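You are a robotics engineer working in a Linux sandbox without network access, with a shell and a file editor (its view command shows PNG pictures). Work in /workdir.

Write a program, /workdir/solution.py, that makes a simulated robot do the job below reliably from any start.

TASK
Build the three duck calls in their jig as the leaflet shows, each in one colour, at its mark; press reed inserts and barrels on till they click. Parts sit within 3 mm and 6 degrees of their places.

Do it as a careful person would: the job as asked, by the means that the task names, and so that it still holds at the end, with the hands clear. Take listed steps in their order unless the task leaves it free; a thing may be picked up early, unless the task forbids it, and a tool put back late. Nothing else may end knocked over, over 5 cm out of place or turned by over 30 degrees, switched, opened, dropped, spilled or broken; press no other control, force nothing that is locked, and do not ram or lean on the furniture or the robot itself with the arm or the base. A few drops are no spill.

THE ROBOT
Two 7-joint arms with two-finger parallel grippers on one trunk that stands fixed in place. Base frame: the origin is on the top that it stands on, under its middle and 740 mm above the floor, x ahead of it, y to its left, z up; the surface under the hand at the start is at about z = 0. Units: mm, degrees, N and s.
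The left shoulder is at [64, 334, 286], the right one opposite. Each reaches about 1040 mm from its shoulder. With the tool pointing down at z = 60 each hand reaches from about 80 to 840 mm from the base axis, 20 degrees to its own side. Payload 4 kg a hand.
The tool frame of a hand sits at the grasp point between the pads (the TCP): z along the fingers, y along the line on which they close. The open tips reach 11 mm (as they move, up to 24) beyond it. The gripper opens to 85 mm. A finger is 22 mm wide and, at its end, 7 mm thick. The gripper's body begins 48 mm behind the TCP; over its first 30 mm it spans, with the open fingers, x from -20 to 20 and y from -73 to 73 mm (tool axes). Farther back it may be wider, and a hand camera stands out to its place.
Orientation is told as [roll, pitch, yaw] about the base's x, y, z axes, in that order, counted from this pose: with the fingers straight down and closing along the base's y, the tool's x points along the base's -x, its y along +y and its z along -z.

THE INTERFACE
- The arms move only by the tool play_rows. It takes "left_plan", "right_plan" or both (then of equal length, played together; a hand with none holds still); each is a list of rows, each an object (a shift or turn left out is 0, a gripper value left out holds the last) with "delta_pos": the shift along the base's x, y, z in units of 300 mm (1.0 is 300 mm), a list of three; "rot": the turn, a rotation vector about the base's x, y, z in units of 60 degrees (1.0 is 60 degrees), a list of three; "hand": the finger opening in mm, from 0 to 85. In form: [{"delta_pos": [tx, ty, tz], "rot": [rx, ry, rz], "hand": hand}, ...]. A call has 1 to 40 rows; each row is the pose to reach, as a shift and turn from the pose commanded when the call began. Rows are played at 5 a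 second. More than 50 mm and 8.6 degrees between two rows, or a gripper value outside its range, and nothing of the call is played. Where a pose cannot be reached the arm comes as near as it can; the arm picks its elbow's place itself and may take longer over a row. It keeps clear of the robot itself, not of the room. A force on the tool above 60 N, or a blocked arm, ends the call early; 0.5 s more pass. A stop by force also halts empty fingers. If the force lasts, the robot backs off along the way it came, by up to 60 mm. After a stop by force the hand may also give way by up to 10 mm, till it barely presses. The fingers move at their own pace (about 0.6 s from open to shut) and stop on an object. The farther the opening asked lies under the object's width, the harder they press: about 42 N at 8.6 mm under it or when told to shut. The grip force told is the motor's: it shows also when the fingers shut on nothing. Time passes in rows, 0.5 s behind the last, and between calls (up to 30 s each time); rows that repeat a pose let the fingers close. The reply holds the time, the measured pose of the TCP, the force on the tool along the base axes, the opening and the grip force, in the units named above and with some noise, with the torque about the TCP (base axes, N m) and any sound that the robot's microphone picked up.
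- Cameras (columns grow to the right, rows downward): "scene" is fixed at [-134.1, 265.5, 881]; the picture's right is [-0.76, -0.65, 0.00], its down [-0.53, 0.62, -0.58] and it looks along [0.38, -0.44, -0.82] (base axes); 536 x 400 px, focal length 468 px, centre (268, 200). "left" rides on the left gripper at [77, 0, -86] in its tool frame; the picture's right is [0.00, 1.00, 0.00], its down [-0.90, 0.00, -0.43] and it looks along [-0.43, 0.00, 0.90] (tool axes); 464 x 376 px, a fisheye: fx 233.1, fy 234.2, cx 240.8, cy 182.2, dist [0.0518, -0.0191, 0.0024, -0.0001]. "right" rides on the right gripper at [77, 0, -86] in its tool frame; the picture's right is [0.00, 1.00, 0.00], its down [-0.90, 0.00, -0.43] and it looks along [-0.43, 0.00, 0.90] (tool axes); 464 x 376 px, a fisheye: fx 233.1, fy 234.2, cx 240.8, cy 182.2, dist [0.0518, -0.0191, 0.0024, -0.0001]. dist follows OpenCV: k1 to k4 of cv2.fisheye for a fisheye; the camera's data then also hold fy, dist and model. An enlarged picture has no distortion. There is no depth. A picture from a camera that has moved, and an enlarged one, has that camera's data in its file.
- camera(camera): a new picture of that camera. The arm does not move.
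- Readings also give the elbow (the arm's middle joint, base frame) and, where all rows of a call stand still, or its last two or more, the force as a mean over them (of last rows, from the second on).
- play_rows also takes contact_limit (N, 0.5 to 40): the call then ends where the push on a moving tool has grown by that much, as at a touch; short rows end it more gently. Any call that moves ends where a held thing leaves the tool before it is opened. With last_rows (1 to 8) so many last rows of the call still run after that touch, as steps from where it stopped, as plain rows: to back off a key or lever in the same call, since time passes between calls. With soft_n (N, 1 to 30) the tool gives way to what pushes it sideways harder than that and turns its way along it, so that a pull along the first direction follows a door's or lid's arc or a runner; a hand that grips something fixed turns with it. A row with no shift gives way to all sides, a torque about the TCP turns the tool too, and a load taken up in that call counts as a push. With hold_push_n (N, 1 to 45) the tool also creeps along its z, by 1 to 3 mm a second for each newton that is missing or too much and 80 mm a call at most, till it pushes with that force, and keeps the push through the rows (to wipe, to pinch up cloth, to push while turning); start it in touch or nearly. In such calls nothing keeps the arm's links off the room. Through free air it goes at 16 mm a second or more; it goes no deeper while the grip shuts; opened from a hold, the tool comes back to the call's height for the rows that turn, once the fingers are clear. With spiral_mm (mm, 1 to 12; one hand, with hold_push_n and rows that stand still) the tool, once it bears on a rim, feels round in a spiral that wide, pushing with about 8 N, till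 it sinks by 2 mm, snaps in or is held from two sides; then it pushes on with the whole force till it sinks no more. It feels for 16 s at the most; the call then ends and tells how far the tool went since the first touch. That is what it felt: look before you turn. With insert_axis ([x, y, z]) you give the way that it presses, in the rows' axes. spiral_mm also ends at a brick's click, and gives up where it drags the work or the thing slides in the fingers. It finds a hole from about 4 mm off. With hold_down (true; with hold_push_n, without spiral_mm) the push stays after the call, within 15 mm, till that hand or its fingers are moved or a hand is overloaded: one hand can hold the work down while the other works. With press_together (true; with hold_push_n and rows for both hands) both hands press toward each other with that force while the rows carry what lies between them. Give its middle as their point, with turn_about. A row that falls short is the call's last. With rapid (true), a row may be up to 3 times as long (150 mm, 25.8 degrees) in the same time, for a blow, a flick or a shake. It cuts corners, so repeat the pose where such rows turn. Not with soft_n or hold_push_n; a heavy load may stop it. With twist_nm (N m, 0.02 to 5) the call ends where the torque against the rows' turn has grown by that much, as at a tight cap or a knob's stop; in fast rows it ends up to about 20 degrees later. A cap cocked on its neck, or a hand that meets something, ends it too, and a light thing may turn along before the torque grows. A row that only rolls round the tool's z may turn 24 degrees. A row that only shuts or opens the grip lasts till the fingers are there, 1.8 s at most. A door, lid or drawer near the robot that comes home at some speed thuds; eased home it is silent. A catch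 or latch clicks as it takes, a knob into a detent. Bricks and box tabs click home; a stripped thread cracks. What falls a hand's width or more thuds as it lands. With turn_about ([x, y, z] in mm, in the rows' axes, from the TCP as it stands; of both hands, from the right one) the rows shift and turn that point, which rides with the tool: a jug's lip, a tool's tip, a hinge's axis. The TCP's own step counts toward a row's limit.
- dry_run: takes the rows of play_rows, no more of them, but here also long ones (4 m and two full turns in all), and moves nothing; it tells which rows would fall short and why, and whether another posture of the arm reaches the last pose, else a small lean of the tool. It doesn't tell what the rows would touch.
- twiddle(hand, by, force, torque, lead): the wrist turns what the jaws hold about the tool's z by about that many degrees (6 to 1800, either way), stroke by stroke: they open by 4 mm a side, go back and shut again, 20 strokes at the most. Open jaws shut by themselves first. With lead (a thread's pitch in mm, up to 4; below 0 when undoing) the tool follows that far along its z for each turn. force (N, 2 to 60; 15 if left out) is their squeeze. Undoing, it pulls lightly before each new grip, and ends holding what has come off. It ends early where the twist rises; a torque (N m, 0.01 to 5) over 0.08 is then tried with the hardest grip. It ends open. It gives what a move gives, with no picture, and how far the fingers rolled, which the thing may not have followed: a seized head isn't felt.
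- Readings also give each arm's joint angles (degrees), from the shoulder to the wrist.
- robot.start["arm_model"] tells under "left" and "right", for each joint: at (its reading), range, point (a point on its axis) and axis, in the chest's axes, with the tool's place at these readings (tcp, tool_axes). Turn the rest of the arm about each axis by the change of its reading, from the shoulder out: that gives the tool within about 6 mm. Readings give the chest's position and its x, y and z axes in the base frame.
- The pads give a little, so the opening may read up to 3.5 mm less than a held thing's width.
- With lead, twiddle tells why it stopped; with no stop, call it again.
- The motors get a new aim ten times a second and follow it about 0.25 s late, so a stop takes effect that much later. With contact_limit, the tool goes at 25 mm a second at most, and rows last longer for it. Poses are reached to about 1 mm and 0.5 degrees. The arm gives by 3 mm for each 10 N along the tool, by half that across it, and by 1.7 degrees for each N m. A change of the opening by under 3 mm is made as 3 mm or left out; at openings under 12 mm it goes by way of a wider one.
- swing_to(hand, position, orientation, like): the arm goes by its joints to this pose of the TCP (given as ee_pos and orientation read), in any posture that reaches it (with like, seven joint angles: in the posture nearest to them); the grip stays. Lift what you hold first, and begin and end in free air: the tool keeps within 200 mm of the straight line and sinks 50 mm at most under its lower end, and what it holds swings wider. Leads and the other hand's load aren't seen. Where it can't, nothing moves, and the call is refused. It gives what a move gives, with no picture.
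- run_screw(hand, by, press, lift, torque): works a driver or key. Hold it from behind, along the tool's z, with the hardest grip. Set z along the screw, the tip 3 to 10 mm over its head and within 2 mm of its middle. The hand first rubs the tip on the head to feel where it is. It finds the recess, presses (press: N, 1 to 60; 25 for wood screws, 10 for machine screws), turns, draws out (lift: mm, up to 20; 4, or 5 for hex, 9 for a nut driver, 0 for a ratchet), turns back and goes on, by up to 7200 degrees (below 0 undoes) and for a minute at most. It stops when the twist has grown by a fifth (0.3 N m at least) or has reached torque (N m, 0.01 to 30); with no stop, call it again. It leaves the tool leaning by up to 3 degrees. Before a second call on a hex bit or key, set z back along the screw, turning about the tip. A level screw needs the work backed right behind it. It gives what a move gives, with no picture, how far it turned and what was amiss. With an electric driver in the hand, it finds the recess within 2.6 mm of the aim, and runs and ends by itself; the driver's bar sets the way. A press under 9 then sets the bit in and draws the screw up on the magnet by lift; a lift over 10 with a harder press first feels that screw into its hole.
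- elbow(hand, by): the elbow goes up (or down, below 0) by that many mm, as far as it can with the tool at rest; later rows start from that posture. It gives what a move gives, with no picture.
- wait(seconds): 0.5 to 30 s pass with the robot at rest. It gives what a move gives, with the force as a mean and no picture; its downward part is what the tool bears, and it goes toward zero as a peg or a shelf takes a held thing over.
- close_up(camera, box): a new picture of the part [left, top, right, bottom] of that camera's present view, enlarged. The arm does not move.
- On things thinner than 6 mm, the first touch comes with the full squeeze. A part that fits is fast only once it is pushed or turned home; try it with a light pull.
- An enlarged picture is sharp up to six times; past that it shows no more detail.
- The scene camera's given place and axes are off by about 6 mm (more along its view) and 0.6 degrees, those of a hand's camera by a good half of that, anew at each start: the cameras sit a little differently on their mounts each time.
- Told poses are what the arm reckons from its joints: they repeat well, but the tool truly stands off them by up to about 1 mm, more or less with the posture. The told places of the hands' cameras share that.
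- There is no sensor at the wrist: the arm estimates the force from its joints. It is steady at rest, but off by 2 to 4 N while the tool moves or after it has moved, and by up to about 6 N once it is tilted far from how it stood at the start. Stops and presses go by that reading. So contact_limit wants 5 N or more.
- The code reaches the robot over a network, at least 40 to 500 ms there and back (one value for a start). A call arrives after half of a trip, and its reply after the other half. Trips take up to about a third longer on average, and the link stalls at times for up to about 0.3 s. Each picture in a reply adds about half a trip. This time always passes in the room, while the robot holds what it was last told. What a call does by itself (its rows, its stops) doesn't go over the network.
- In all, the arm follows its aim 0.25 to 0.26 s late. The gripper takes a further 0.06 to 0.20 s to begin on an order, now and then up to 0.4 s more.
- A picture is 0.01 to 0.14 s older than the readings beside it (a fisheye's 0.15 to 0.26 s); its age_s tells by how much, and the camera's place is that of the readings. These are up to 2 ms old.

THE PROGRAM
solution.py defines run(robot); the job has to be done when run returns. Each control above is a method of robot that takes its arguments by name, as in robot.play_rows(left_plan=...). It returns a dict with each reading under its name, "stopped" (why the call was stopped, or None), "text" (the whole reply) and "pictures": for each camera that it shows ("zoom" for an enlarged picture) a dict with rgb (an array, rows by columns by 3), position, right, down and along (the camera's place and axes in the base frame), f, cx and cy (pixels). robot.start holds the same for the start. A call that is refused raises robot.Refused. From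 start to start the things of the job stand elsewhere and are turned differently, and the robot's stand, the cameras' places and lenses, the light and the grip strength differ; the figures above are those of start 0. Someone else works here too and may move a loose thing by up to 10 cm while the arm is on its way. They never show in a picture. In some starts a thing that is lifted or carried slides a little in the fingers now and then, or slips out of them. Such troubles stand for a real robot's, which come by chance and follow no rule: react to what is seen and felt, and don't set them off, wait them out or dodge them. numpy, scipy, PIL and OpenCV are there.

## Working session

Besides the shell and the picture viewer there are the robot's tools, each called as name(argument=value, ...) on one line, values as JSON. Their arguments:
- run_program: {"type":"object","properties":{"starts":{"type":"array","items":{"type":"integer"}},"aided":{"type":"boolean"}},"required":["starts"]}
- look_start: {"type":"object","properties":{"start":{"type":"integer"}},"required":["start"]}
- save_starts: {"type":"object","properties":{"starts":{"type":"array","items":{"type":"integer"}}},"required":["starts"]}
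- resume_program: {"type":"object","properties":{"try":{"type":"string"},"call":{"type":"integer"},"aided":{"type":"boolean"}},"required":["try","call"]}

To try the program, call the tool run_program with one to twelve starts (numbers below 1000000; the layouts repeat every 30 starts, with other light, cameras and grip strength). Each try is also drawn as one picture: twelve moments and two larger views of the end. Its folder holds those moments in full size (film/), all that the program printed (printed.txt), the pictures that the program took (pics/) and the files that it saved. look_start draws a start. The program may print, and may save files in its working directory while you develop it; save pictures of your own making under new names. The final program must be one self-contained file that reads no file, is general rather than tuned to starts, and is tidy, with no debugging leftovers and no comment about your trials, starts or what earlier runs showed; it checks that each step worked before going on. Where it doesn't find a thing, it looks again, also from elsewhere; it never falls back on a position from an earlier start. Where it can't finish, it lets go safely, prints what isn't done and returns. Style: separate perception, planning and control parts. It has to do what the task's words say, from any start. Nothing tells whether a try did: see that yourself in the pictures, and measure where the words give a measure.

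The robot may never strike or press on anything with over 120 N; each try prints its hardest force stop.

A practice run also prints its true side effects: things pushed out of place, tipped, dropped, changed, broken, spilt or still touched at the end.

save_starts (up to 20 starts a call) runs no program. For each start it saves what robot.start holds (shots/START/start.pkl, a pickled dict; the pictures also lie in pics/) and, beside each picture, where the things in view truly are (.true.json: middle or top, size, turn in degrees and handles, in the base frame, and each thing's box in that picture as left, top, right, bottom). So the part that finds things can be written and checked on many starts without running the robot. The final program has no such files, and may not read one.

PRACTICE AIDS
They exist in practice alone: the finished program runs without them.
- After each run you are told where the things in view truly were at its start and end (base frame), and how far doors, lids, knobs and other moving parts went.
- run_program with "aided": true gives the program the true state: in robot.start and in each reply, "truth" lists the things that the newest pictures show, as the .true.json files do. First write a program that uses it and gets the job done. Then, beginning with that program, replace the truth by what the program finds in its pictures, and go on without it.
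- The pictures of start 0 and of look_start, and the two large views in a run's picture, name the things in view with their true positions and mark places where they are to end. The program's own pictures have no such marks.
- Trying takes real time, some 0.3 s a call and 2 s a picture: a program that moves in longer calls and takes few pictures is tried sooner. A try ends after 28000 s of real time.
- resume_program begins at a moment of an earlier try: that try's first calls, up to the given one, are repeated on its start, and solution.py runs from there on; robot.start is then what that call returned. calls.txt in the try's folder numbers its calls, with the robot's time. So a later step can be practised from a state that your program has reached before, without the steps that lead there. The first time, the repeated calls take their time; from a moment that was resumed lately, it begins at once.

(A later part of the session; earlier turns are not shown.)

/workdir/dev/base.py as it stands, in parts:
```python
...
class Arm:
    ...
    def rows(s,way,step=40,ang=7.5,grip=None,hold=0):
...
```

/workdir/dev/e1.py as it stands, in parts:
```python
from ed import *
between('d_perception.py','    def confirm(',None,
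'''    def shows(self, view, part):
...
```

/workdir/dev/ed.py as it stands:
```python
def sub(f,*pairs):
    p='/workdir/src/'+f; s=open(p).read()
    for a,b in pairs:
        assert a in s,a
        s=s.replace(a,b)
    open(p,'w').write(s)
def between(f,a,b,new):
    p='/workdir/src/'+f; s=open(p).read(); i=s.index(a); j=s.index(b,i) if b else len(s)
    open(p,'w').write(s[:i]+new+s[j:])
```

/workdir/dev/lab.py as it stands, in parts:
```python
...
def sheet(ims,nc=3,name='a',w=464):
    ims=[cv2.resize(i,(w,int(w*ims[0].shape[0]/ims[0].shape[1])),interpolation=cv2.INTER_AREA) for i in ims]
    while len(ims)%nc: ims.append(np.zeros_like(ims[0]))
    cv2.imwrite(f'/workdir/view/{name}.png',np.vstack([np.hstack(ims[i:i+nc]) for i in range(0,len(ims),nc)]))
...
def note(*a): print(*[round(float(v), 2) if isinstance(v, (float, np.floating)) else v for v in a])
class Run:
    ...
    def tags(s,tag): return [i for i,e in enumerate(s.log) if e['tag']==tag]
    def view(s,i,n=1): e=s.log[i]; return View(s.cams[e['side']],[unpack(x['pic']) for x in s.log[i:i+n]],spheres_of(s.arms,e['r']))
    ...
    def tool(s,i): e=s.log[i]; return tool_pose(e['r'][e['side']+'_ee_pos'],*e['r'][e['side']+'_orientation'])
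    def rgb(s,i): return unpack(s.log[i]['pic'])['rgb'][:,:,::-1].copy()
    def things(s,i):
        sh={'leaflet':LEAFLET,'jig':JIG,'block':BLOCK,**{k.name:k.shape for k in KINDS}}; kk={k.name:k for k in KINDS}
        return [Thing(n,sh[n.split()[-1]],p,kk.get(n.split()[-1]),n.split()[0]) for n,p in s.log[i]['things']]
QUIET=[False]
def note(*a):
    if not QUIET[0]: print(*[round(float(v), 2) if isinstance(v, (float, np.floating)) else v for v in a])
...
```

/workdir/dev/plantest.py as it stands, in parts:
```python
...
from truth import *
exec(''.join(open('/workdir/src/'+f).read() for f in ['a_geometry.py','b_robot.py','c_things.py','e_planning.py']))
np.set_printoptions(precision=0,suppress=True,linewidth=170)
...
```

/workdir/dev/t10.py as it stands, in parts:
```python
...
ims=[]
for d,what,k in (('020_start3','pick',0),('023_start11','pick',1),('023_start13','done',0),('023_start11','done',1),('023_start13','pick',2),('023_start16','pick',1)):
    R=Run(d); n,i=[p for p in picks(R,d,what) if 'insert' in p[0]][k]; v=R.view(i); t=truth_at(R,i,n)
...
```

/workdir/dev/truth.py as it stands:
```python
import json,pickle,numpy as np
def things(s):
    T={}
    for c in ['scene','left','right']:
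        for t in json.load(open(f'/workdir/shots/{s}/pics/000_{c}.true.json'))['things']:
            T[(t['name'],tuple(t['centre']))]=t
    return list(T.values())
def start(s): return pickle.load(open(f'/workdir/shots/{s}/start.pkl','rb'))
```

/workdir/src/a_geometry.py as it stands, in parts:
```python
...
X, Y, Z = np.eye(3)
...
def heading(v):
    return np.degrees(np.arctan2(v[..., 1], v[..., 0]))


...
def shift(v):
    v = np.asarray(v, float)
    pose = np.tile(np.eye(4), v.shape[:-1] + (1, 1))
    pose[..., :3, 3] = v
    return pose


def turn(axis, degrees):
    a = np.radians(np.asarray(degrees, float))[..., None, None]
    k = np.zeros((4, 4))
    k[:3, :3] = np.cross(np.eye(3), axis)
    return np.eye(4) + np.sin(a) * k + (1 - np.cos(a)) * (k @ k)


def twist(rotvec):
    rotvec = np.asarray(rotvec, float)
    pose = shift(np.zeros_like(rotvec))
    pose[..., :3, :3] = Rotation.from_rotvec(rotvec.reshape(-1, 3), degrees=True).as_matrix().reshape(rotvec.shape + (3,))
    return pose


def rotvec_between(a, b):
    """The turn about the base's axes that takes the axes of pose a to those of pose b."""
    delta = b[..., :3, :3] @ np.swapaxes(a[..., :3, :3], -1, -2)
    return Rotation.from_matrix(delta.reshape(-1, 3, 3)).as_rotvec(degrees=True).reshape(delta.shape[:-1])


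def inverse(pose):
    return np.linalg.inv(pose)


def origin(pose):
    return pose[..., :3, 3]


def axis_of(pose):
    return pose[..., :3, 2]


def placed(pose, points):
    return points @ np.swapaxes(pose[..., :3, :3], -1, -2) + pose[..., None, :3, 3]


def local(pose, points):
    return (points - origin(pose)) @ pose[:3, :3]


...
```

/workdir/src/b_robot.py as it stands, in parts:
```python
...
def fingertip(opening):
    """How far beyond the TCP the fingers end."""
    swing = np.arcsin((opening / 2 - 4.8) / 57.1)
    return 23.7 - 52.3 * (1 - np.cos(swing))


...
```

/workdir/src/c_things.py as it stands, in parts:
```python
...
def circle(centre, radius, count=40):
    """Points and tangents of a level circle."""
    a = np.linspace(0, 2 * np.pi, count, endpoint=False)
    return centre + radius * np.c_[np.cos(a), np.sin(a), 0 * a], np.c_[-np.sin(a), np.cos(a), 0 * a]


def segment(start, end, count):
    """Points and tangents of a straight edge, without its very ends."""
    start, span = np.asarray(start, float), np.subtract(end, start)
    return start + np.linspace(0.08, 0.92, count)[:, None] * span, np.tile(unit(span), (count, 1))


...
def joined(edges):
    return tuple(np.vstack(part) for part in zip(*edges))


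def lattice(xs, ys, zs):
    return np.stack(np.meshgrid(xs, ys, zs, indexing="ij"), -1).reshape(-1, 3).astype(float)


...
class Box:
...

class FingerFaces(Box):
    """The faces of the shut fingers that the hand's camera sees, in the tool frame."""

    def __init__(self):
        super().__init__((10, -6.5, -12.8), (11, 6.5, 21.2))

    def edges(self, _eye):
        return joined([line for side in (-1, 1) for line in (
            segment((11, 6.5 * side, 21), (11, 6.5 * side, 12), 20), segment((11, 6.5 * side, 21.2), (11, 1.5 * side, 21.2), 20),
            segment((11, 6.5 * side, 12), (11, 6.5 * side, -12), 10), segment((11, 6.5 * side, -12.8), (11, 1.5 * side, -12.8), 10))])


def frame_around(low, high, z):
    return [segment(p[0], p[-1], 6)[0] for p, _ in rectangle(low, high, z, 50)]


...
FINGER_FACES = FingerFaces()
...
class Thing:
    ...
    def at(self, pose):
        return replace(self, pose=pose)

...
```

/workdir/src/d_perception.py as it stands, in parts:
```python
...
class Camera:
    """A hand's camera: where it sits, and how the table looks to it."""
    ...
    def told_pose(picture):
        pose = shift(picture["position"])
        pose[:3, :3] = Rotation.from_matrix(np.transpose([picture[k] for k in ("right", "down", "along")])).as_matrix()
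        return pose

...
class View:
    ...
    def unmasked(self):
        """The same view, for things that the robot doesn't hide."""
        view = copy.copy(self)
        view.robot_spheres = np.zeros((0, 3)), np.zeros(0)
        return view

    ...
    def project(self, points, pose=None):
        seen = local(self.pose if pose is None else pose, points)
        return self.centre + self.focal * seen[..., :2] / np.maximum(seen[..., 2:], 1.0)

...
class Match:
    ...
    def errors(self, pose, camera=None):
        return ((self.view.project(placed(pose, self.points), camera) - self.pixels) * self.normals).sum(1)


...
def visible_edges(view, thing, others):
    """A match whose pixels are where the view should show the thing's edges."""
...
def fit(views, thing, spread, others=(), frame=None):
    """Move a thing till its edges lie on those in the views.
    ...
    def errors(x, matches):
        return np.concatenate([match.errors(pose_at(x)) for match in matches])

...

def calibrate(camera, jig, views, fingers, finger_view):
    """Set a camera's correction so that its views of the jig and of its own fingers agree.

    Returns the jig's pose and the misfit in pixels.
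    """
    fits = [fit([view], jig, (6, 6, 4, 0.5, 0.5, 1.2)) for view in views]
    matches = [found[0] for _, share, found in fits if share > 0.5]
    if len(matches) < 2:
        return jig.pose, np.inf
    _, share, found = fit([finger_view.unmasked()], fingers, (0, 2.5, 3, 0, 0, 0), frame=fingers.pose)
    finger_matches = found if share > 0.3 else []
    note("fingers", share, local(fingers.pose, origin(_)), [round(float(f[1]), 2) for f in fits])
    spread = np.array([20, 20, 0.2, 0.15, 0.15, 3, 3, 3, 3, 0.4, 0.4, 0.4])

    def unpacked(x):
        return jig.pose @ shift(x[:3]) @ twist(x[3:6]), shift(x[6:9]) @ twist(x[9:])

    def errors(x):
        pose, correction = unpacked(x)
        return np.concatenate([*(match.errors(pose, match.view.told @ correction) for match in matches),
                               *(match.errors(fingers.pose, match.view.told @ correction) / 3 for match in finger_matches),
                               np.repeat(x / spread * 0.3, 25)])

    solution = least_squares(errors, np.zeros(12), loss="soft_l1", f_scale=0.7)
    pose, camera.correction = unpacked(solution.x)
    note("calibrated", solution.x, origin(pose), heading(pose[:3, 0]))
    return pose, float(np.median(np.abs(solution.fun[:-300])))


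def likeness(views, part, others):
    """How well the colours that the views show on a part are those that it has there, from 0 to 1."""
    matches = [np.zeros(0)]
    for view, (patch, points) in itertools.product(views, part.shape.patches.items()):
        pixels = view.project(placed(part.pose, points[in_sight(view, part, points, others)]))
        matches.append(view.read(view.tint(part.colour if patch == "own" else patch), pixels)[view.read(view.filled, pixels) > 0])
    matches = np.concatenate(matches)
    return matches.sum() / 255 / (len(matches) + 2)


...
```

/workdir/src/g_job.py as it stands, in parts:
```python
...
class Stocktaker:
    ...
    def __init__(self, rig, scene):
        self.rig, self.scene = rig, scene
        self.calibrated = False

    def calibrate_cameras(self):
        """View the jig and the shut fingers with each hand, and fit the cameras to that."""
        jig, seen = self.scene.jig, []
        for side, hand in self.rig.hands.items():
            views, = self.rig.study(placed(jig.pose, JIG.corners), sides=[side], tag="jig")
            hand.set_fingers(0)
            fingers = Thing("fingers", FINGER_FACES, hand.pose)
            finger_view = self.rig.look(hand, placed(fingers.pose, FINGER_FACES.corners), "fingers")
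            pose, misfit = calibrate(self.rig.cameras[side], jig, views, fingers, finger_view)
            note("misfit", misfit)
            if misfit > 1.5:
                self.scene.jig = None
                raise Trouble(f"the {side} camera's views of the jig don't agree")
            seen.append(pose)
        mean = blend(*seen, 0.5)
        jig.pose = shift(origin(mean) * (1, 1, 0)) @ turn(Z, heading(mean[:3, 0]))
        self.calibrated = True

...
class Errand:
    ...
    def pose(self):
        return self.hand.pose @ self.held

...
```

View /workdir/view/a.png

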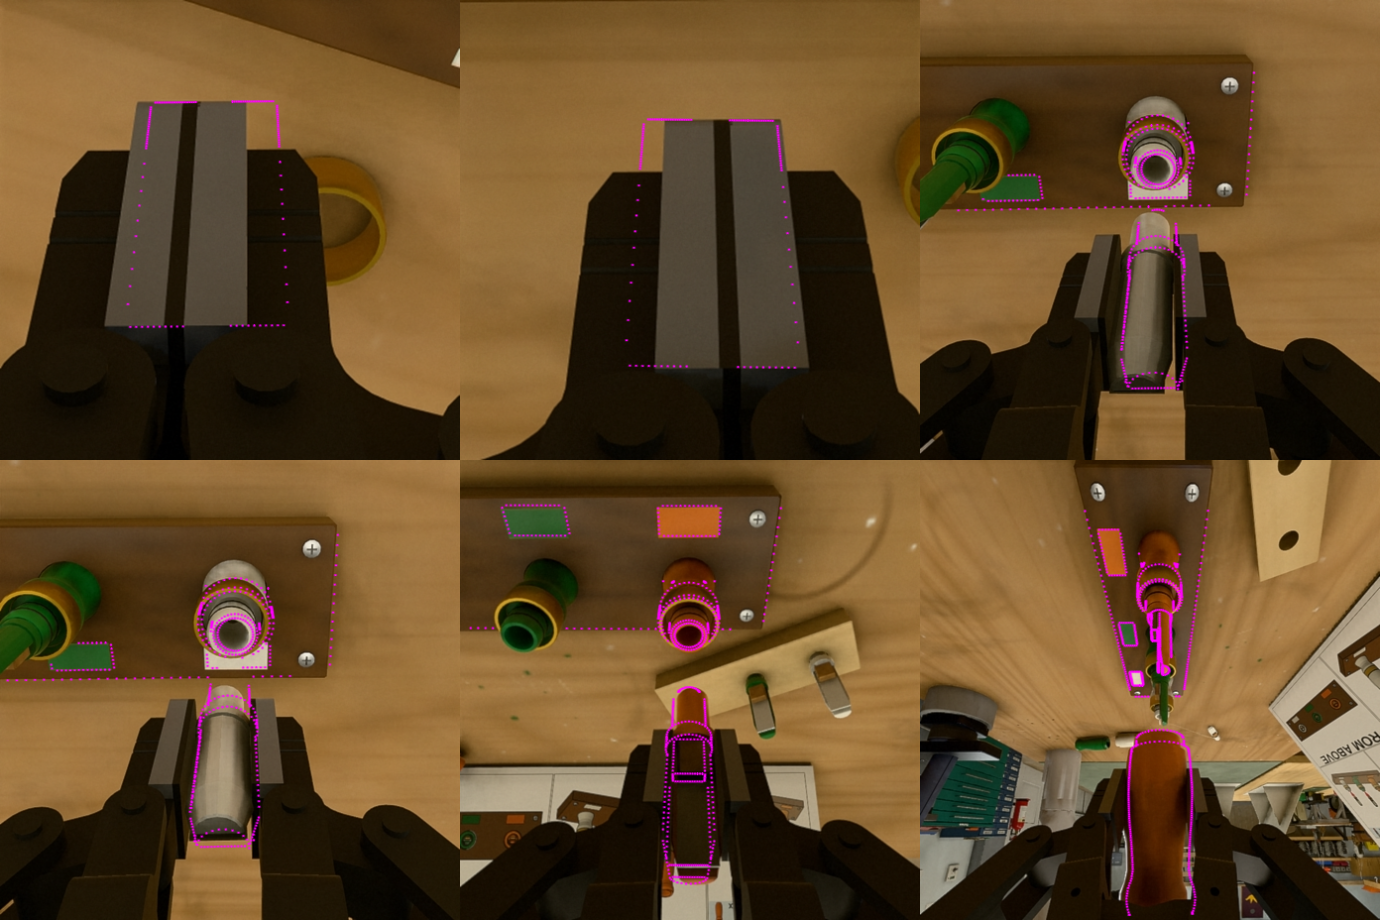

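```bash
cd /workdir/dev; cat > t14.py <<'EOF'
from lab import *
ims=[]
for d in sorted(glob.glob('/workdir/runs/02[034]_start*')):
    R=Run(d.split('/')[-1])
    for i in R.tags('fingers'):
        e=R.log[i]; im=R.rgb(i); 
        R.cams[e['side']].correction=np.eye(4)
        v=R.view(i).unmasked()
        # rectify onto the plane x=11
        ys,zs=np.meshgrid(np.arange(-16,16,0.1),np.arange(30,-22,-0.1)); P=placed(R.tool(i),np.c_[np.full(ys.size,11),ys.ravel(),zs.ravel()])
        px=v.project(P).reshape(*ys.shape,2).astype(np.float32); r=cv2.remap(im,px[...,0],px[...,1],cv2.INTER_LINEAR)
        cv2.putText(r,f"{d.split('start')[1]}{e['side'][0]} {e['r'][e['side']+'_grip_width']}",(5,30),0,1,(255,255,255),2); ims.append(r)
print(len(ims)); sheet(ims[:30],10,w=140)
EOF
python3 t14.py
```

```text
17
```

View /workdir/view/a.png

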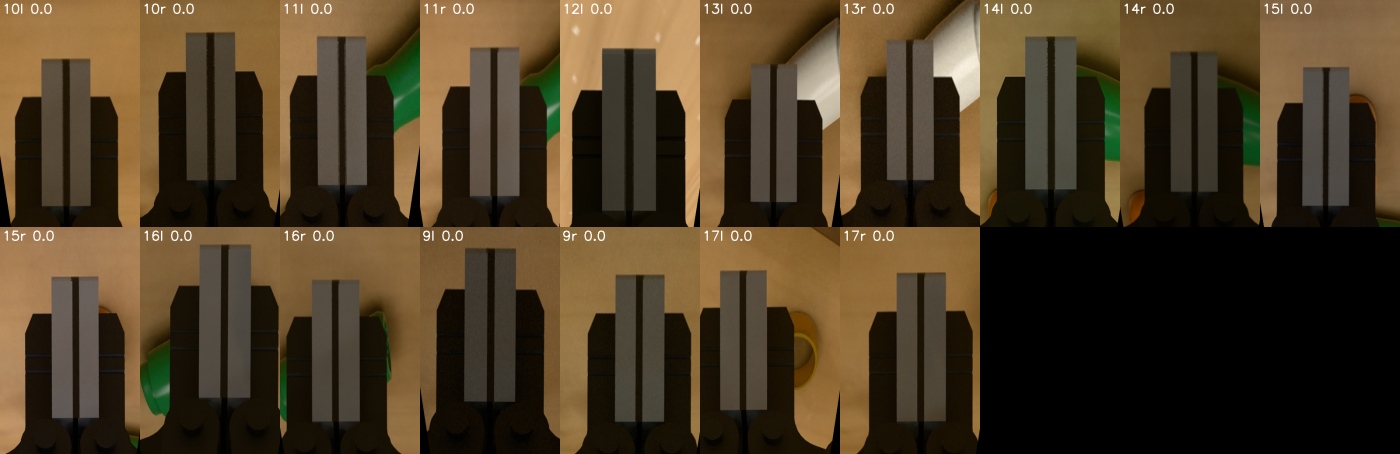

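```bash
cd /workdir/dev; cat > t15.py <<'EOF'
from lab import *
QUIET[0]=True
def jigonly(R,side):
    cam=R.cams[side]; cam.correction=np.eye(4); idx=[i for i in R.tags('jig') if R.log[i]['side']==side][:4]
    jig=[t for t in R.things(idx[0]) if t.name=='jig'][0]; views=[R.view(i) for i in idx]
    fits=[fit([v],jig,(6,6,4,.5,.5,1.2)) for v in views]; M=[f[2][0] for f in fits if f[1]>.5]
    spread=np.array([20,20,.2,.15,.15,3,3,3,3,.4,.4,.4])
    un=lambda x:(jig.pose@shift(x[:3])@twist(x[3:6]),shift(x[6:9])@twist(x[9:]))
    def err(x):
        p,c=un(x); return np.concatenate([*(m.errors(p,m.view.told@c) for m in M),np.repeat(x/spread*.3,25)])
    x=least_squares(err,np.zeros(12),loss='soft_l1',f_scale=.7).x; cam.correction=un(x)[1]; return x,len(M)
out=[]
for d in sorted(glob.glob('/workdir/runs/02[034]_start*')):
    R=Run(d.split('/')[-1])
    for i in R.tags('fingers'):
        e=R.log[i]; x,n=jigonly(R,e['side']); v=R.view(i).unmasked(); im=R.rgb(i).astype(np.float32)
        ys,zs=np.meshgrid(np.arange(-16,16,0.05),np.arange(32,-24,-0.05)); P=placed(R.tool(i),np.c_[np.full(ys.size,11),ys.ravel(),zs.ravel()])
        px=v.project(P).reshape(*ys.shape,2).astype(np.float32); r=np.log(cv2.remap(im,px[...,0],px[...,1],cv2.INTER_LINEAR).mean(2)+5)
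        r=cv2.GaussianBlur(r,(0,0),1.5)
        row=r[(zs[:,0]<5)&(zs[:,0]>-6)].mean(0); g=np.gradient(row); Y=ys[0]
        th=(row.max()+np.percentile(row,20))/2; on=np.flatnonzero((row>th)&(abs(Y)<11.5)); 
        c=np.argmin(np.where(abs(Y)<4,cv2.GaussianBlur(row[None],(0,0),8)[0]-.5*(np.roll(row,60)+np.roll(row,-60)),9))
        l=c-160+np.argmax(g[c-160:c-60]); h=c+60+np.argmin(g[c+60:c+160]); l2=c-40+np.argmin(g[c-40:c]); h2=c+np.argmax(g[c:c+40])
        col=np.c_[r[:,c-90:c-40],r[:,c+40:c+90]].mean(1); gz=np.gradient(col); Zs=zs[:,0]
        b=np.argmin(np.where((Zs<-7)&(Zs>-19),gz,9)); t=np.argmax(np.where(abs(Zs-Zs[b]-34)<3,abs(gz),0))
        out.append([(Y[l]+Y[h])/2,(Y[h]-Y[l])/2,(Y[h2]-Y[l2])/2,Zs[t],Zs[b],Zs[t]-Zs[b],*x[6:]]); print(d[-7:],e['side'][0],n,np.array(out[-1]))
out=np.array(out); print(out.mean(0),np.median(out,0),out.std(0),sep='\n')
EOF
python3 t15.py
```

```text
start10 l 4 [  1.     5.65   0.78  19.7  -13.85  33.55   1.85  -1.69   3.    -0.16   0.07   0.11]
start10 r 4 [  0.1    5.65   0.9   20.65 -13.15  33.8   -0.39   1.31  -1.12   0.18   0.2    0.16]
start11 l 4 [ -0.92   5.68   0.6   21.05 -13.    34.05   0.47  -0.12  -0.9   -0.17   0.28   0.14]
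start11 r 4 [  0.43   5.68   0.75  20.05 -13.8   33.85  -0.37   0.13   1.82   0.19  -0.11   0.06]Traceback (most recent call last):
  File "/workdir/dev/t15.py", line 16, in <module>
    e=R.log[i]; x,n=jigonly(R,e['side']); v=R.view(i).unmasked(); im=R.rgb(i).astype(np.float32)
                    ~~~~~~~^^^^^^^^^^^^^
  File "/workdir/dev/t15.py", line 5, in jigonly
    jig=[t for t in R.things(idx[0]) if t.name=='jig'][0]; views=[R.view(i) for i in idx]
                             ~~~^^^
IndexError: list index out of range
```

```bash
cd /workdir/dev; sed -i "s/        e=R.log\[i\]; x,n=jigonly/        if not [k for k in R.tags('jig') if R.log[k]['side']==R.log[i]['side']]: continue\n        e=R.log[i]; x,n=jigonly/" t15.py; python3 t15.py
```

```text
start10 l 4 [  1.     5.65   0.78  19.7  -13.85  33.55   1.85  -1.69   3.    -0.16   0.07   0.11]
start10 r 4 [  0.1    5.65   0.9   20.65 -13.15  33.8   -0.39   1.31  -1.12   0.18   0.2    0.16]
start11 l 4 [ -0.92   5.68   0.6   21.05 -13.    34.05   0.47  -0.12  -0.9   -0.17   0.28   0.14]
start11 r 4 [  0.43   5.68   0.75  20.05 -13.8   33.85  -0.37   0.13   1.82   0.19  -0.11   0.06]
start13 l 4 [ -0.85   5.65   0.75  21.15 -12.85  34.    -1.71  -2.62  -2.53   0.33  -0.07  -0.11]
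start13 r 4 [  0.18   5.73   0.75  22.45 -11.85  34.3   -0.49  -1.29  -6.32   0.06   0.35   0.04]
start14 l 4 [ -0.7    5.8    0.83  22.95 -11.65  34.6   -1.1   -0.21   2.87   0.07   0.1   -0.14]
start14 r 4 [ -0.4    5.7    0.73  20.1  -13.55  33.65  -1.81  -1.56  -4.18  -0.02   0.26   0.01]
start15 l 4 [  0.15   5.6    0.6   19.2  -14.15  33.35   1.53  -1.9   -1.09   0.33  -0.21  -0.11]
start15 r 4 [ -0.1    5.65   0.78  20.7  -13.2   33.9   -1.45  -1.76  -4.12  -0.09   0.1    0.15]
start16 l 4 [ -0.05   5.8    0.78  23.15 -11.35  34.5   -2.92   1.82  -0.19   0.17  -0.24  -0.15]
start16 r 4 [  0.1    5.7    0.75  20.45 -13.4   33.85   3.12  -1.42  -2.79   0.11   0.2   -0.07]
_start9 l 4 [  0.75   5.65   0.78  20.55 -13.2   33.75   1.41   2.23   0.75  -0.08  -0.33   0.09]
_start9 r 4 [ -0.37   5.68   0.78  20.15 -13.6   33.75  -2.19  -0.9    0.46  -0.18  -0.2    0.01]
start17 l 4 [ -1.32   5.73   0.78  21.3  -12.8   34.1    5.04  -0.92  -6.71   0.18   0.05   0.11]
start17 r 4 [  0.03   5.73   0.78  21.3  -12.95  34.25  -2.3   -1.6    0.18  -0.32  -0.12   0.09]
[ -0.12   5.69   0.75  20.93 -13.02  33.95  -0.08  -0.66  -1.3    0.04   0.02   0.03]
[ -0.01   5.68   0.78  20.67 -13.18  33.88  -0.44  -1.11  -0.99   0.06   0.06   0.05]
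[0.6  0.05 0.07 1.08 0.77 0.33 2.12 1.37 2.86 0.19 0.2  0.11]
```

```bash
cd /workdir/dev; cat > /tmp/e.py <<'EOF'
import sys; sys.path.insert(0,'/workdir/dev')
from ed import *
between('c_things.py','class FingerFaces','def frame_around','''class FingerFaces(Box):
    """The faces of the shut fingers that the hand's camera sees, in the tool frame."""

    def __init__(self):
        super().__init__((10, -5.7, -13), (11, 5.7, 21))

    def edges(self, _eye):
        return joined([line for side in (-1, 1) for line in (
            *(segment((11, y * side, -13), (11, y * side, 21), 24) for y in (0.77, 5.7)),
            *(segment((11, 1.2 * side, z), (11, 5.4 * side, z), 24) for z in (-13, 21)))])


''')
between('d_perception.py','def calibrate','def likeness','''def calibrate(camera, jig, views, fingers, finger_view):
    """Set a camera's correction so that its views of the jig and of its own fingers agree.

    Returns the jig's pose, or None if they don't.
    """
    spread = np.array([20, 20, 0.2, 0.15, 0.15, 3, 3, 3, 3, 0.4, 0.4, 0.4])
    fits = [fit([view], jig, (6, 6, 4, 0.5, 0.5, 1.2)) for view in views]
    jig_matches, finger_matches = [matches[0] for _, share, matches in fits if share > 0.5], []
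    if len(jig_matches) < 2:
        return None

    def unpacked(x):
        return jig.pose @ shift(x[:3]) @ twist(x[3:6]), shift(x[6:9]) @ twist(x[9:])

    def errors(x):
        pose, correction = unpacked(x)
        return np.concatenate([*(match.errors(pose, match.view.told @ correction) for match in jig_matches),
                               *(match.errors(fingers.pose, match.view.told @ correction) for match in finger_matches),
                               np.repeat(x / spread * 0.3, 25)])

    for slack in (2.0, 0.7, 0.3):
        solution = least_squares(errors, np.zeros(12), loss="soft_l1", f_scale=0.7)
        pose, camera.correction = unpacked(solution.x)
        _, share, finger_matches = fit([finger_view.unmasked()], fingers, (slack, slack, slack, 0, 0, 0), frame=fingers.pose)
        note("fingers", share, local(fingers.pose, origin(_)))
    note("calibrated", solution.x, origin(pose), heading(pose[:3, 0]), np.median(np.abs(solution.fun[:-300])))
    return pose if share > 0.5 and np.median(np.abs(solution.fun[:-300])) < 1.5 else None


''')
sub('g_job.py',('''            pose, misfit = calibrate(self.rig.cameras[side], jig, views, fingers, finger_view)
            note("misfit", misfit)
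            if misfit > 1.5:
''','''            pose = calibrate(self.rig.cameras[side], jig, views, fingers, finger_view)
            if pose is None:
'''))
EOF
python3 /tmp/e.py
cat >> lab.py <<'EOF'
def recal(R):
    out={}
    for i in R.tags('fingers'):
        side=R.log[i]['side']; idx=[k for k in R.tags('jig') if R.log[k]['side']==side][:4]
        if not idx or side in out: continue
        R.cams[side].correction=np.eye(4); jig=[t for t in R.things(idx[0]) if t.name=='jig'][0]
        out[side]=calibrate(R.cams[side],jig,[R.view(k) for k in idx],Thing('f',FINGER_FACES,R.tool(i)),R.view(i))
    return out
EOF
cat > t16.py <<'EOF'
from lab import *
for d in sorted(glob.glob('/workdir/runs/02[34]_start*')):
    R=Run(d.split('/')[-1]); print(d[-7:]); recal(R)
EOF
python3 t16.py | awk '/fingers/{printf "%s | ",$0; next}{print}' | sed 's/fingers//g; s/calibrated//' | cut -c1-230
```

```text
start10
 0.7 [-0.79  1.01  0.  ] |  0.7 [-0.22 -0.01  0.26] |  0.65 [-0.15  0.07  0.17] |  [ 0.29  2.41 -0.17  0.01 -0.02 -0.43  0.6  -2.65  2.67 -0.3   0.24  0.21] [307.37 133.55  -0.17] -0.1 0.31
 0.67 [-0.5   0.09  0.47] |  0.71 [-0.17 -0.01  0.21] |  0.71 [-0.15  0.    0.19] |  [ 1.05  3.89  0.09  0.04  0.   -0.4  -0.42  0.98 -1.57  0.12  0.19  0.22] [308.12 135.03   0.09] -0.08 0.16
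start11
 0.7 [ 0.08 -0.82 -0.05] |  0.73 [ 0.02 -0.   -0.02] |  0.67 [-0.   -0.04  0.01] |  [ 1.58 -0.22 -0.01  0.02  0.04  0.11  1.29 -0.05 -0.83 -0.15  0.22 -0.14] [358.19 -64.1   -0.01] -0.05 0.18
 0.65 [-0.16  0.32 -0.6 ] |  0.57 [-0.09  0.02  0.1 ] |  0.67 [-0.05  0.01  0.05] |  [ 1.07 -1.31 -0.35 -0.05  0.04 -0.06 -0.57 -0.43  2.14  0.13 -0.13  0.31] [357.67 -65.19  -0.35] -0.22 0.21
start12
start13
 0.64 [-0.48 -0.91  0.73] |  0.73 [-0.21 -0.03  0.25] |  0.66 [-0.15 -0.    0.18] |  [-1.04 -0.9   0.17 -0.02  0.    0.17 -0.56 -2.72 -3.09  0.3  -0.21 -0.26] [308.12 -64.98   0.17] 0.08 0.2
 0.6 [0.19 0.12 1.  ] |  0.55 [ 0.09 -0.01 -0.1 ] |  0.56 [-0.01 -0.02  0.01] |  [-0.62 -0.64  0.63  0.    0.07  0.07 -0.68 -0.49 -6.94  0.14  0.39 -0.01] [308.54 -64.73   0.63] -0.02 0.16
start14
 0.77 [ 1.13 -0.66  0.12] |  0.64 [ 0.32  0.01 -0.38] |  0.73 [ 0.4   0.   -0.47] |  [-1.06  1.38  0.47 -0.06  0.06  0.69 -0.43  1.07  2.9   0.23  0.04 -0.37] [359.3  -14.45   0.47] 0.57 0.32
 0.7 [-0.72 -0.34  0.28] |  0.73 [-0.24  0.    0.28] |  0.72 [-0.19 -0.01  0.22] |  [-2.44  2.47 -0.06  0.1   0.04  0.21 -1.46 -2.28 -4.62 -0.13  0.23 -0.09] [357.92 -13.36  -0.06] 0.09 0.26
start15
 0.63 [-1.35  0.13  0.37] |  0.61 [-0.53 -0.04  0.62] |  0.66 [-0.44 -0.    0.54] |  [-0.64 -1.83 -0.18 -0.03  0.01 -1.82  1.37 -3.25 -1.64  0.14 -0.19 -0.11] [356.45 -15.4   -0.18] 0.28 0.28
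 0.77 [-0.22  0.02  0.04] |  0.77 [-0.09  0.01  0.11] |  0.74 [-0.08 -0.    0.09] |  [ 0.36 -1.72 -0.06 -0.02  0.05 -2.07 -1.46 -1.99 -4.2  -0.12  0.1   0.16] [357.44 -15.25  -0.06] 0.04 0.16
start16
 0.71 [ 1.03 -0.13  0.44] |  0.66 [ 0.41 -0.04 -0.5 ] |  0.6 [ 0.35 -0.01 -0.42] |  [ 2.34  2.12  0.76 -0.03  0.06  0.3  -2.64  3.12 -0.53  0.31 -0.3  -0.04] [309.08  84.94   0.76] 0.05 0.23
 0.7 [-0.34 -0.   -0.01] |  0.72 [-0.1   0.05  0.12] |  0.76 [-0.09 -0.07  0.1 ] |  [ 1.61  0.9  -0.11 -0.03  0.03  0.08  3.25 -1.82 -2.88  0.05  0.15  0.12] [308.33  83.72  -0.11] -0.17 0.19
_start9
 0.65 [-0.45  0.85  0.37] |  0.68 [-0.21 -0.04  0.28] |  0.7 [-0.13  0.01  0.17] |  [ 1.26 -1.51  0.07 -0.    0.08 -1.45  0.21  1.87  0.28 -0.15 -0.14 -0.02] [356.75 -15.42   0.07] -0.25 0.31
 0.7 [-0.58 -0.41  0.1 ] |  0.71 [-0.18 -0.02  0.21] |  0.72 [-0.16 -0.02  0.19] |  [ 1.63 -1.1  -0.1  -0.02  0.05 -1.   -1.65 -1.52  0.21 -0.27 -0.27 -0.04] [357.1  -15.01  -0.1 ] 0.19 0.22
start17
 0.72 [ 0.11 -1.37  0.1 ] |  0.64 [ 0.04 -0.01 -0.05] |  0.64 [ 0.02 -0.03 -0.03] |  [-0.94 -2.19 -0.11  0.06 -0.01 -1.8   6.91 -0.69 -6.68  0.22 -0.21  0.11] [358.15 186.15  -0.11] 0.29 0.2
 0.68 [ 0.53 -0.08 -0.53] |  0.76 [ 0.22 -0.02 -0.27] |  0.71 [ 0.17 -0.01 -0.21] |  [-0.33 -3.24 -0.09  0.03  0.05 -2.17 -1.88 -1.31  0.64 -0.26 -0.23  0.41] [358.79 185.14  -0.09] -0.08 0.18
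```

```bash
cd /workdir/dev; sed -i 's/return pose if share > 0.5 and/return pose if share > 0.35 and/' ../src/d_perception.py; cat > held.py <<'EOF'
from lab import *
def cases(pat,every=False):
    for d in sorted(glob.glob(f'/workdir/runs/{pat}*')):
        R=Run(d.split('/')[-1]); q=QUIET[0]; QUIET[0]=True; done=recal(R); QUIET[0]=q
        for i,e in enumerate(R.log):
            if e['tag']=='hover' and (every or R.log[i-1]['tag']!='hover') and done.get(e['side']) is not None:
                T=R.things(i); tool=R.tool(i); p=min([t for t in T if t.kind],key=lambda t:np.linalg.norm(t.middle-origin(tool)))
                tr=[t for t in e['truth'] or [] if p.kind.name in t['name']]; tr=min(tr,key=lambda t:np.linalg.norm(t['centre']-p.middle)) if tr else None
                yield d.split('start')[1],i,R,p,tool,tr,T
def hand_boxes(tool,opening):
    tip, half = fingertip(opening), opening / 2
    return [Thing("hand", Box(*corners), tool) for corners in (((-10, half + 2.5, tip - 60), (10, half + 20, tip - 1)), ((-10, -half - 20, tip - 60), (10, -half - 2.5, tip - 1)), ((-19, -40, -80), (19, 40, -47)))]
if __name__=='__main__':
  QUIET[0]=True; rows={}
  for s,i,R,p,tool,tr,T in cases(sys.argv[1]):
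    v=R.view(i); op=R.log[i]['r'][R.log[i]['side']+'_grip_width']; ax=np.c_[np.cross(tool[:3,1],-Z),tool[:3,1],Z]; hand=hand_boxes(tool,op)
    pads = shift(origin(tool) + (fingertip(op) - 8) * axis_of(tool)) @ turn(Z, heading(tool[:3, 1]) - 90)
    u=v.unmasked(); st,sh,_=fit([u], p, (0.9, 0.5, 0.4, 0, 0.3, 0), hand, pads)
    slides = pads @ shift(lattice((-3.5, 0, 3.5), (0,), (-6, -3, 0, 2)))[:, None] @ turn(Y, (-6.0, 0, 6)) @ inverse(pads) @ st
    sl,sh2=max([fit([u], p.at(pose), (1.5, 0.3, 1.5, 0, 2.5, 0), hand, pads)[:2] for pose in slides.reshape(-1, 4, 4)],key=lambda t:t[1])
    np.set_printoptions(precision=1)
    rows.setdefault(p.kind.name,[]).append(f"{s:>2} {i:3} {p.name[:8]:8} true {tr and (tr['centre']-p.middle)@ax} {tr and tr['tilt']} st {sh:.2f} {(p.at(st).middle-p.middle)@ax} sl {sh2:.2f} {(p.at(sl).middle-p.at(st).middle)@ax} {rotvec_between(st,sl)@tool[:3,1]:.1f}")
  for k in rows: print(k); print('\n'.join(rows[k]))
EOF
time python3 held.py 02[34]
```

```text
bell
10  59 orange b true [-0.1 -0.7  0.6] 1 st 0.53 [-0.6  0.2  0. ] sl 0.58 [ 0.2 -0.1  0.4] -0.4
10  62 green be true [ 1.5 -0.4  0.6] 1 st 0.52 [ 0.1 -0.8 -0.1] sl 0.55 [-0.3 -0.  -0.5] 0.1
11 107 orange b true [ 0.6 -0.2  0.8] 0 st 0.50 [-0.1  1.3  0.3] sl 0.56 [-0.1  0.  -0. ] -0.0
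11 110 green be true [ 0.6 -0.3 -0.3] 1 st 0.42 [-0.   1.7 -0. ] sl 0.50 [-0.2  0.2 -0.2] -0.3
11 113 white be true [ 0.6  0.3 -2.3] 1 st 0.47 [ 0.8  0.1 -1.7] sl 0.55 [-0.5  0.   0. ] -1.0
13  59 orange b true [ 0.3  0.4 -0.1] 0 st 0.48 [-0.2 -0.2  0.3] sl 0.51 [ 0.1 -0.   0.1] -0.1
13  62 green be true [-0.5  0.3  0.5] 0 st 0.44 [-0.2 -0.1  0.1] sl 0.54 [0.3 0.  0.6] -0.2
13  65 white be true [ 0.1 -0.9  0.3] 1 st 0.47 [-0.1  1.7  0.6] sl 0.50 [0.4 0.  0.7] -0.3
14  59 orange b true [ 1.   1.3 -0.1] 0 st 0.42 [ 0.  -0.1 -0. ] sl 0.50 [ 0.1 -0.   0.2] -0.1
15  59 orange b true [-1.1  0.1  0.6] 1 st 0.54 [-0.1  0.9  0.1] sl 0.58 [0.1 0.  0.2] -0.2
15  62 green be true [-0.8 -0.   0.8] 1 st 0.45 [-0.4  0.  -0.1] sl 0.52 [0.1 0.  0.5] -0.4
15  65 white be true [-0.6 -0.7 -0.2] 0 st 0.55 [-0.2 -0.2 -0.3] sl 0.65 [0.  0.  0.3] -1.2
16  60 orange b true [-0.1 -0.6 -0.1] 0 st 0.58 [-0.7  0.7  0.2] sl 0.64 [ 0.2 -0.   0.4] -0.3
16  63 green be true [-1.2  0.1  0.3] 1 st 0.41 [-0.3 -0.2 -0. ] sl 0.47 [0.  0.  0.2] -0.3
16  66 white be true [-1.1 -0.3  0.1] 1 st 0.39 [-0.1 -0.1 -0.1] sl 0.48 [-3.  -0.1 -1.8] -2.3
17  67 orange b true [ 1.5 -0.3  0.5] 0 st 0.66 [0.3 1.  0.5] sl 0.71 [0.2 0.  0.4] -0.2
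17  70 green be true [-0.7  0.4  0.6] 2 st 0.36 [-0.8 -0.2  0.3] sl 0.47 [-1.2  0.1  0.8] -4.5
17  74 white be true [-0.5  0.3  0.5] 1 st 0.54 [-0.1 -0.   0.3] sl 0.60 [0.1 0.  0.4] -0.3
band
11 116 brass ba true [ 0.2 -0.1 -0.3] 0 st 0.58 [ 0.1  0.  -0.3] sl 0.70 [0.2 0.  0.2] 0.8
11 119 brass ba true [-1.3 -0.3 -0.1] 0 st 0.59 [-0.3 -0.4 -0.3] sl 0.66 [0.3 0.  0.3] 1.1
11 122 brass ba true [-1.1  0.8  0.6] 0 st 0.63 [-0.8  0.2 -0.2] sl 0.67 [-0.4 -0.  -0.3] -0.0
13  68 brass ba true [-0.1 -0.4 -0.1] 0 st 0.55 [-0.4 -0.6  0.2] sl 0.70 [0.4 0.  0.5] 0.4
13  71 brass ba true [-0.5 -0.1 -0.4] 0 st 0.60 [ 0.3  0.5 -0.4] sl 0.72 [ 0.3 -0.   0.1] 0.1
13  74 brass ba true [-0.1  0.7 -0.2] 0 st 0.55 [-0.6 -0.4  0.1] sl 0.61 [ 0.2 -0.  -0. ] 0.6
15 117 brass ba true [-0.6 -0.2  0.3] 0 st 0.70 [-0.7 -0.  -0.5] sl 0.73 [-0.1 -0.  -0.1] 0.4
16  69 brass ba true [-1.5 -0.2  0.3] 0 st 0.68 [-0.4  0.2 -0.3] sl 0.78 [-0.  -0.  -0.1] 0.3
16  72 brass ba true [-0.5 -0.3 -0.7] 1 st 0.61 [-0.3  0.7 -0.2] sl 0.67 [0.3 0.1 0.3] 0.8
16  75 brass ba true [ 1.4  0.7 -0.3] 0 st 0.63 [-0.5 -0.3 -0.3] sl 0.70 [0.1 0.  0.1] 0.7
17  89 brass ba true [-0.3  0.3  0.1] 0 st 0.55 [-0.2  0.2 -0.5] sl 0.63 [0.1 0.1 0. ] 0.9
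17  93 brass ba true [0.4 0.2 0.2] 0 st 0.55 [-0.1 -0.  -0.5] sl 0.68 [ 0. -0. -0.] 0.4
17  96 brass ba true [-0.3 -0.2 -0.1] 0 st 0.56 [-0.3 -0.2 -0.4] sl 0.68 [-0.2 -0.  -0.3] 0.1
insert
11 125 orange i true [ 0.6  0.6 -0.2] 1 st 0.28 [0.2 0.3 0.4] sl 0.35 [1.7 0.3 2.1] -1.1
11 128 green in true [ 0.7 -0.   0.1] 0 st 0.53 [ 0.1  2.3 -0.1] sl 0.59 [-0.3  0.  -0.6] 0.7
11 131 white in true [-1.   0.2  0.2] 1 st 0.43 [ 0.2 -0.8  0.1] sl 0.49 [1.1 0.1 1.3] -0.7
13  77 orange i true [ 0.4 -0.1  0.2] 2 st 0.41 [0.7 0.9 0.6] sl 0.46 [4.6 0.4 5.1] -2.4
13  80 green in true [-0.9  0.9 -0. ] 0 st 0.53 [-0.8  0.1  0.5] sl 0.60 [-0.1  0.  -0.2] 0.5
13  83 white in true [-0.9  0.6 -0.1] 0 st 0.57 [-0.2 -0.2  0.5] sl 0.62 [-0.6 -0.  -0.8] 0.7
16  78 orange i true [-0.5 -0.7 -1.6] 0 st 0.36 [-1.8  0.2 -0.4] sl 0.47 [-0.9  0.  -1.8] -2.5
16  82 green in true [-1.1  0.3 -0.1] 0 st 0.44 [-3.  -0.1  0.2] sl 0.51 [-1.  -0.  -0.4] 0.7
17 111 orange i true [-0.1  0.1  0.3] 1 st 0.47 [-0.4  0.6 -0.1] sl 0.56 [ 2.7 -0.3  1.7] -2.1
17 115 green in true [-0.7 -0.5  0.4] 1 st 0.46 [-0.9 -0.5  0.1] sl 0.60 [-1.4 -0.  -3.7] -4.1
17 118 white in true [-1.5 -0.3 -0.2] 1 st 0.58 [-1.4 -0.5  0.2] sl 0.63 [1.8 0.3 2.2] -0.9
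barrel
11 134 orange b true [-0.1  0.1 -0.9] 1 st 0.41 [-0.3  1.5  0.1] sl 0.63 [-3.6  0.3 -1.3] 1.7
11 137 green ba true [ 0.2 -0.9  0.8] 1 st 0.35 [-0.8 -0.7  0.3] sl 0.51 [4.5 0.4 0.4] -8.1
13  86 orange b true [ 1.  -0.2  0.4] 1 st 0.30 [ 0.1 -0.7  0.1] sl 0.46 [-1.   0.4 -0.8] 2.7
17 539 orange b true [-0.3 -0.8  0.6] 1 st 0.66 [-1.3  0.  -0. ] sl 0.74 [-0.6 -0.1 -0.7] -1.1
17 548 green ba true [2.2 0.6 1.1] 2 st 0.39 [-0.4  0.8  0.6] sl 0.56 [ 1.3  0.2 -0.1] -5.4
real	1m35.471s
user	2m48.768s
sys	0m0.806s
```

```bash
cd /workdir/dev; cat > t17.py <<'EOF'
from held import *
QUIET[0]=True; ims=[]
want={('11',110),('11',128),('13',65),('16',82),('11',137),('13',86),('17',548),('13',77)}
for pat in ('023_start11','023_start13','023_start16','024'):
  for s,i,R,p,tool,tr,T in cases(pat):
    if (s,i) not in want: continue
    v=R.view(i).unmasked(); op=R.log[i]['r'][R.log[i]['side']+'_grip_width']; hand=hand_boxes(tool,op); im=cv2.resize(R.rgb(i),None,fx=2,fy=2,interpolation=cv2.INTER_CUBIC)
    im=(255*(im/255.)**.7).astype(np.uint8)
    px=visible_edges(v,p,hand).pixels*2+.5
    for q in px: cv2.circle(im,(q*16).astype(int),12,(255,0,255),-1,cv2.LINE_AA,4)
    c=(px.min(0)+px.max(0))/2; h=max(np.ptp(px,axis=0))/2+30; M=np.array([[1,0,-(c[0]-h*.7)],[0,1,-(c[1]-h)]])*(250/h)
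    im=cv2.warpAffine(im,M,(350,500),flags=cv2.INTER_AREA); cv2.putText(im,f"{s} {i} {R.log[i]['side']} {op}",(5,20),0,.6,(255,255,0),2); ims.append(im)
sheet(ims,4,w=350)
EOF
python3 t17.py
```

```text
(no output)
```

View /workdir/view/a.png

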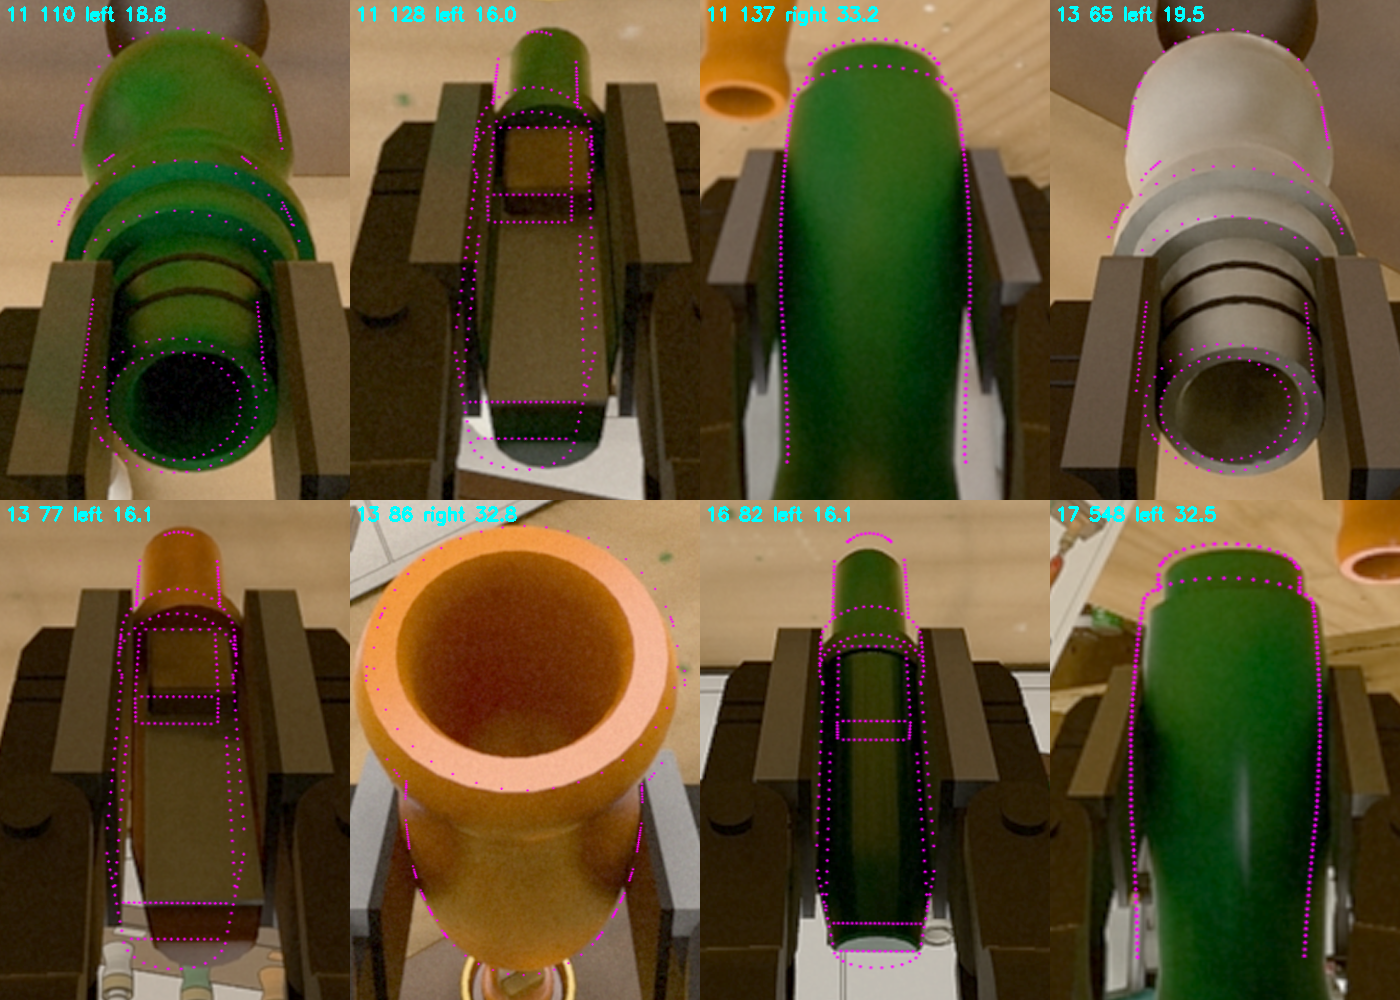

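```bash
cd /workdir/dev; cat > t18.py <<'EOF'
from lab import *
for d in ('023_start11','023_start13','024_start17'):
    R=Run(d); out=[]
    for i,e in enumerate(R.log):
        if e['tag'] in ('hover','fingers'):
            told=Camera.told_pose(e['pic']); m=inverse(R.tool(i))@told; c=R.cams[e['side']].mount
            out.append(f"{i}{e['side'][0]}{e['tag'][0]} {(origin(m)-origin(c)).round(2)} {np.linalg.norm(rotvec_between(m,c)):.2f}")
    print(d,*out[:16],sep=' | ')
print(e['pic'].keys(), e['pic']['age_s'] if 'age_s' in e['pic'] else None, R.log[118]['r'].keys())
EOF
python3 t18.py; sed -n 1,12p ../runs/024_start17/calls.txt | cut -c1-200
```

```text
023_start11 | 52lf [ 0.41 -2.21  0.03] 0.04 | 57rf [0.1  0.26 0.1 ] 0.07 | 107lh [-0.56 -0.97 -0.14] 0.10 | 110lh [ 0.05 -0.05  0.1 ] 0.05 | 113rh [0.24 0.26 0.05] 0.06 | 116rh [0.55 0.37 0.13] 0.09 | 119rh [ 0.57 -0.18  0.1 ] 0.07 | 122rh [0.35 0.37 0.02] 0.09 | 125lh [-0.3   0.32 -0.1 ] 0.02 | 128lh [ 0.22  0.26 -0.18] 0.04 | 131rh [0.5  0.13 0.43] 0.10 | 134lh [-0.57 -0.08  1.06] 0.06 | 137rh [ 0.3  -0.04  0.06] 0.10
023_start13 | 52lf [-1.35 -1.8   0.5 ] 0.23 | 57rf [0.95 0.37 0.26] 0.14 | 59rh [0.7  0.01 0.13] 0.14 | 62rh [0.78 0.08 0.03] 0.15 | 65lh [-0.67  0.14  0.16] 0.08 | 68rh [ 0.19 -0.09 -0.2 ] 0.05 | 71lh [-0.31 -1.37  0.34] 0.22 | 74rh [ 0.78  0.01 -0.05] 0.10 | 77lh [-0.4   0.03  0.2 ] 0.10 | 80rh [ 0.7   0.49 -0.1 ] 0.09 | 83rh [0.85 0.09 0.16] 0.11 | 86rh [ 0.56 -0.07  0.14] 0.15
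024_start17 | 52lf [-0.49 -1.51 -0.3 ] 0.20 | 57rf [ 0.2  -0.18  0.23] 0.20 | 67lh [-1.05 -0.47 -0.23] 0.21 | 70lh [-0.55 -1.97 -0.34] 0.17 | 71lh [-0.47 -2.03  0.15] 0.19 | 74lh [ 0.08 -1.78 -0.39] 0.14 | 89rh [0.12 0.07 0.5 ] 0.08 | 90rh [ 0.01 -0.02  0.5 ] 0.10 | 93rh [-0.03 -0.33  0.63] 0.06 | 96rh [ 0.26 -0.28  0.63] 0.13 | 111rh [-0.18  0.13  0.32] 0.07 | 112rh [-0.07  0.2   0.9 ] 0.13 | 115lh [-0.89 -1.8  -0.03] 0.16 | 118lh [-0.8  -1.76 -0.14] 0.19 | 119lh [-0.91 -1.9  -0.06] 0.15 | 120lh [-0.97 -1.59 -0.1 ] 0.22
dict_keys(['position', 'right', 'down', 'along', 'f', 'cx', 'cy', 'age_s', 'rgb']) 0.243 dict_keys(['stopped', 'clock', 'left_ee_pos', 'left_orientation', 'left_wrist_force', 'left_mean force', 'left_ft_torque', 'left_grip_width', 'left_grasp_force', 'left_joint angles', 'left_elbow', 'right_ee_pos', 'right_orientation', 'right_wrist_force', 'right_mean force', 'right_ft_torque', 'right_grip_width', 'right_grasp_force', 'right_joint angles', 'right_elbow', "left joints allow a turn about the tool's z of", 'chest position', 'chest axes'])
1 1.0 s play_rows
2 2.5 s play_rows
3 6.1 s swing_to
4 9.7 s swing_to
5 15.8 s swing_to
6 21.8 s swing_to
7 23.8 s swing_to
8 25.3 s play_rows
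9 25.8 s close_up
10 26.5 s close_up
11 27.2 s close_up
12 27.9 s close_up
```

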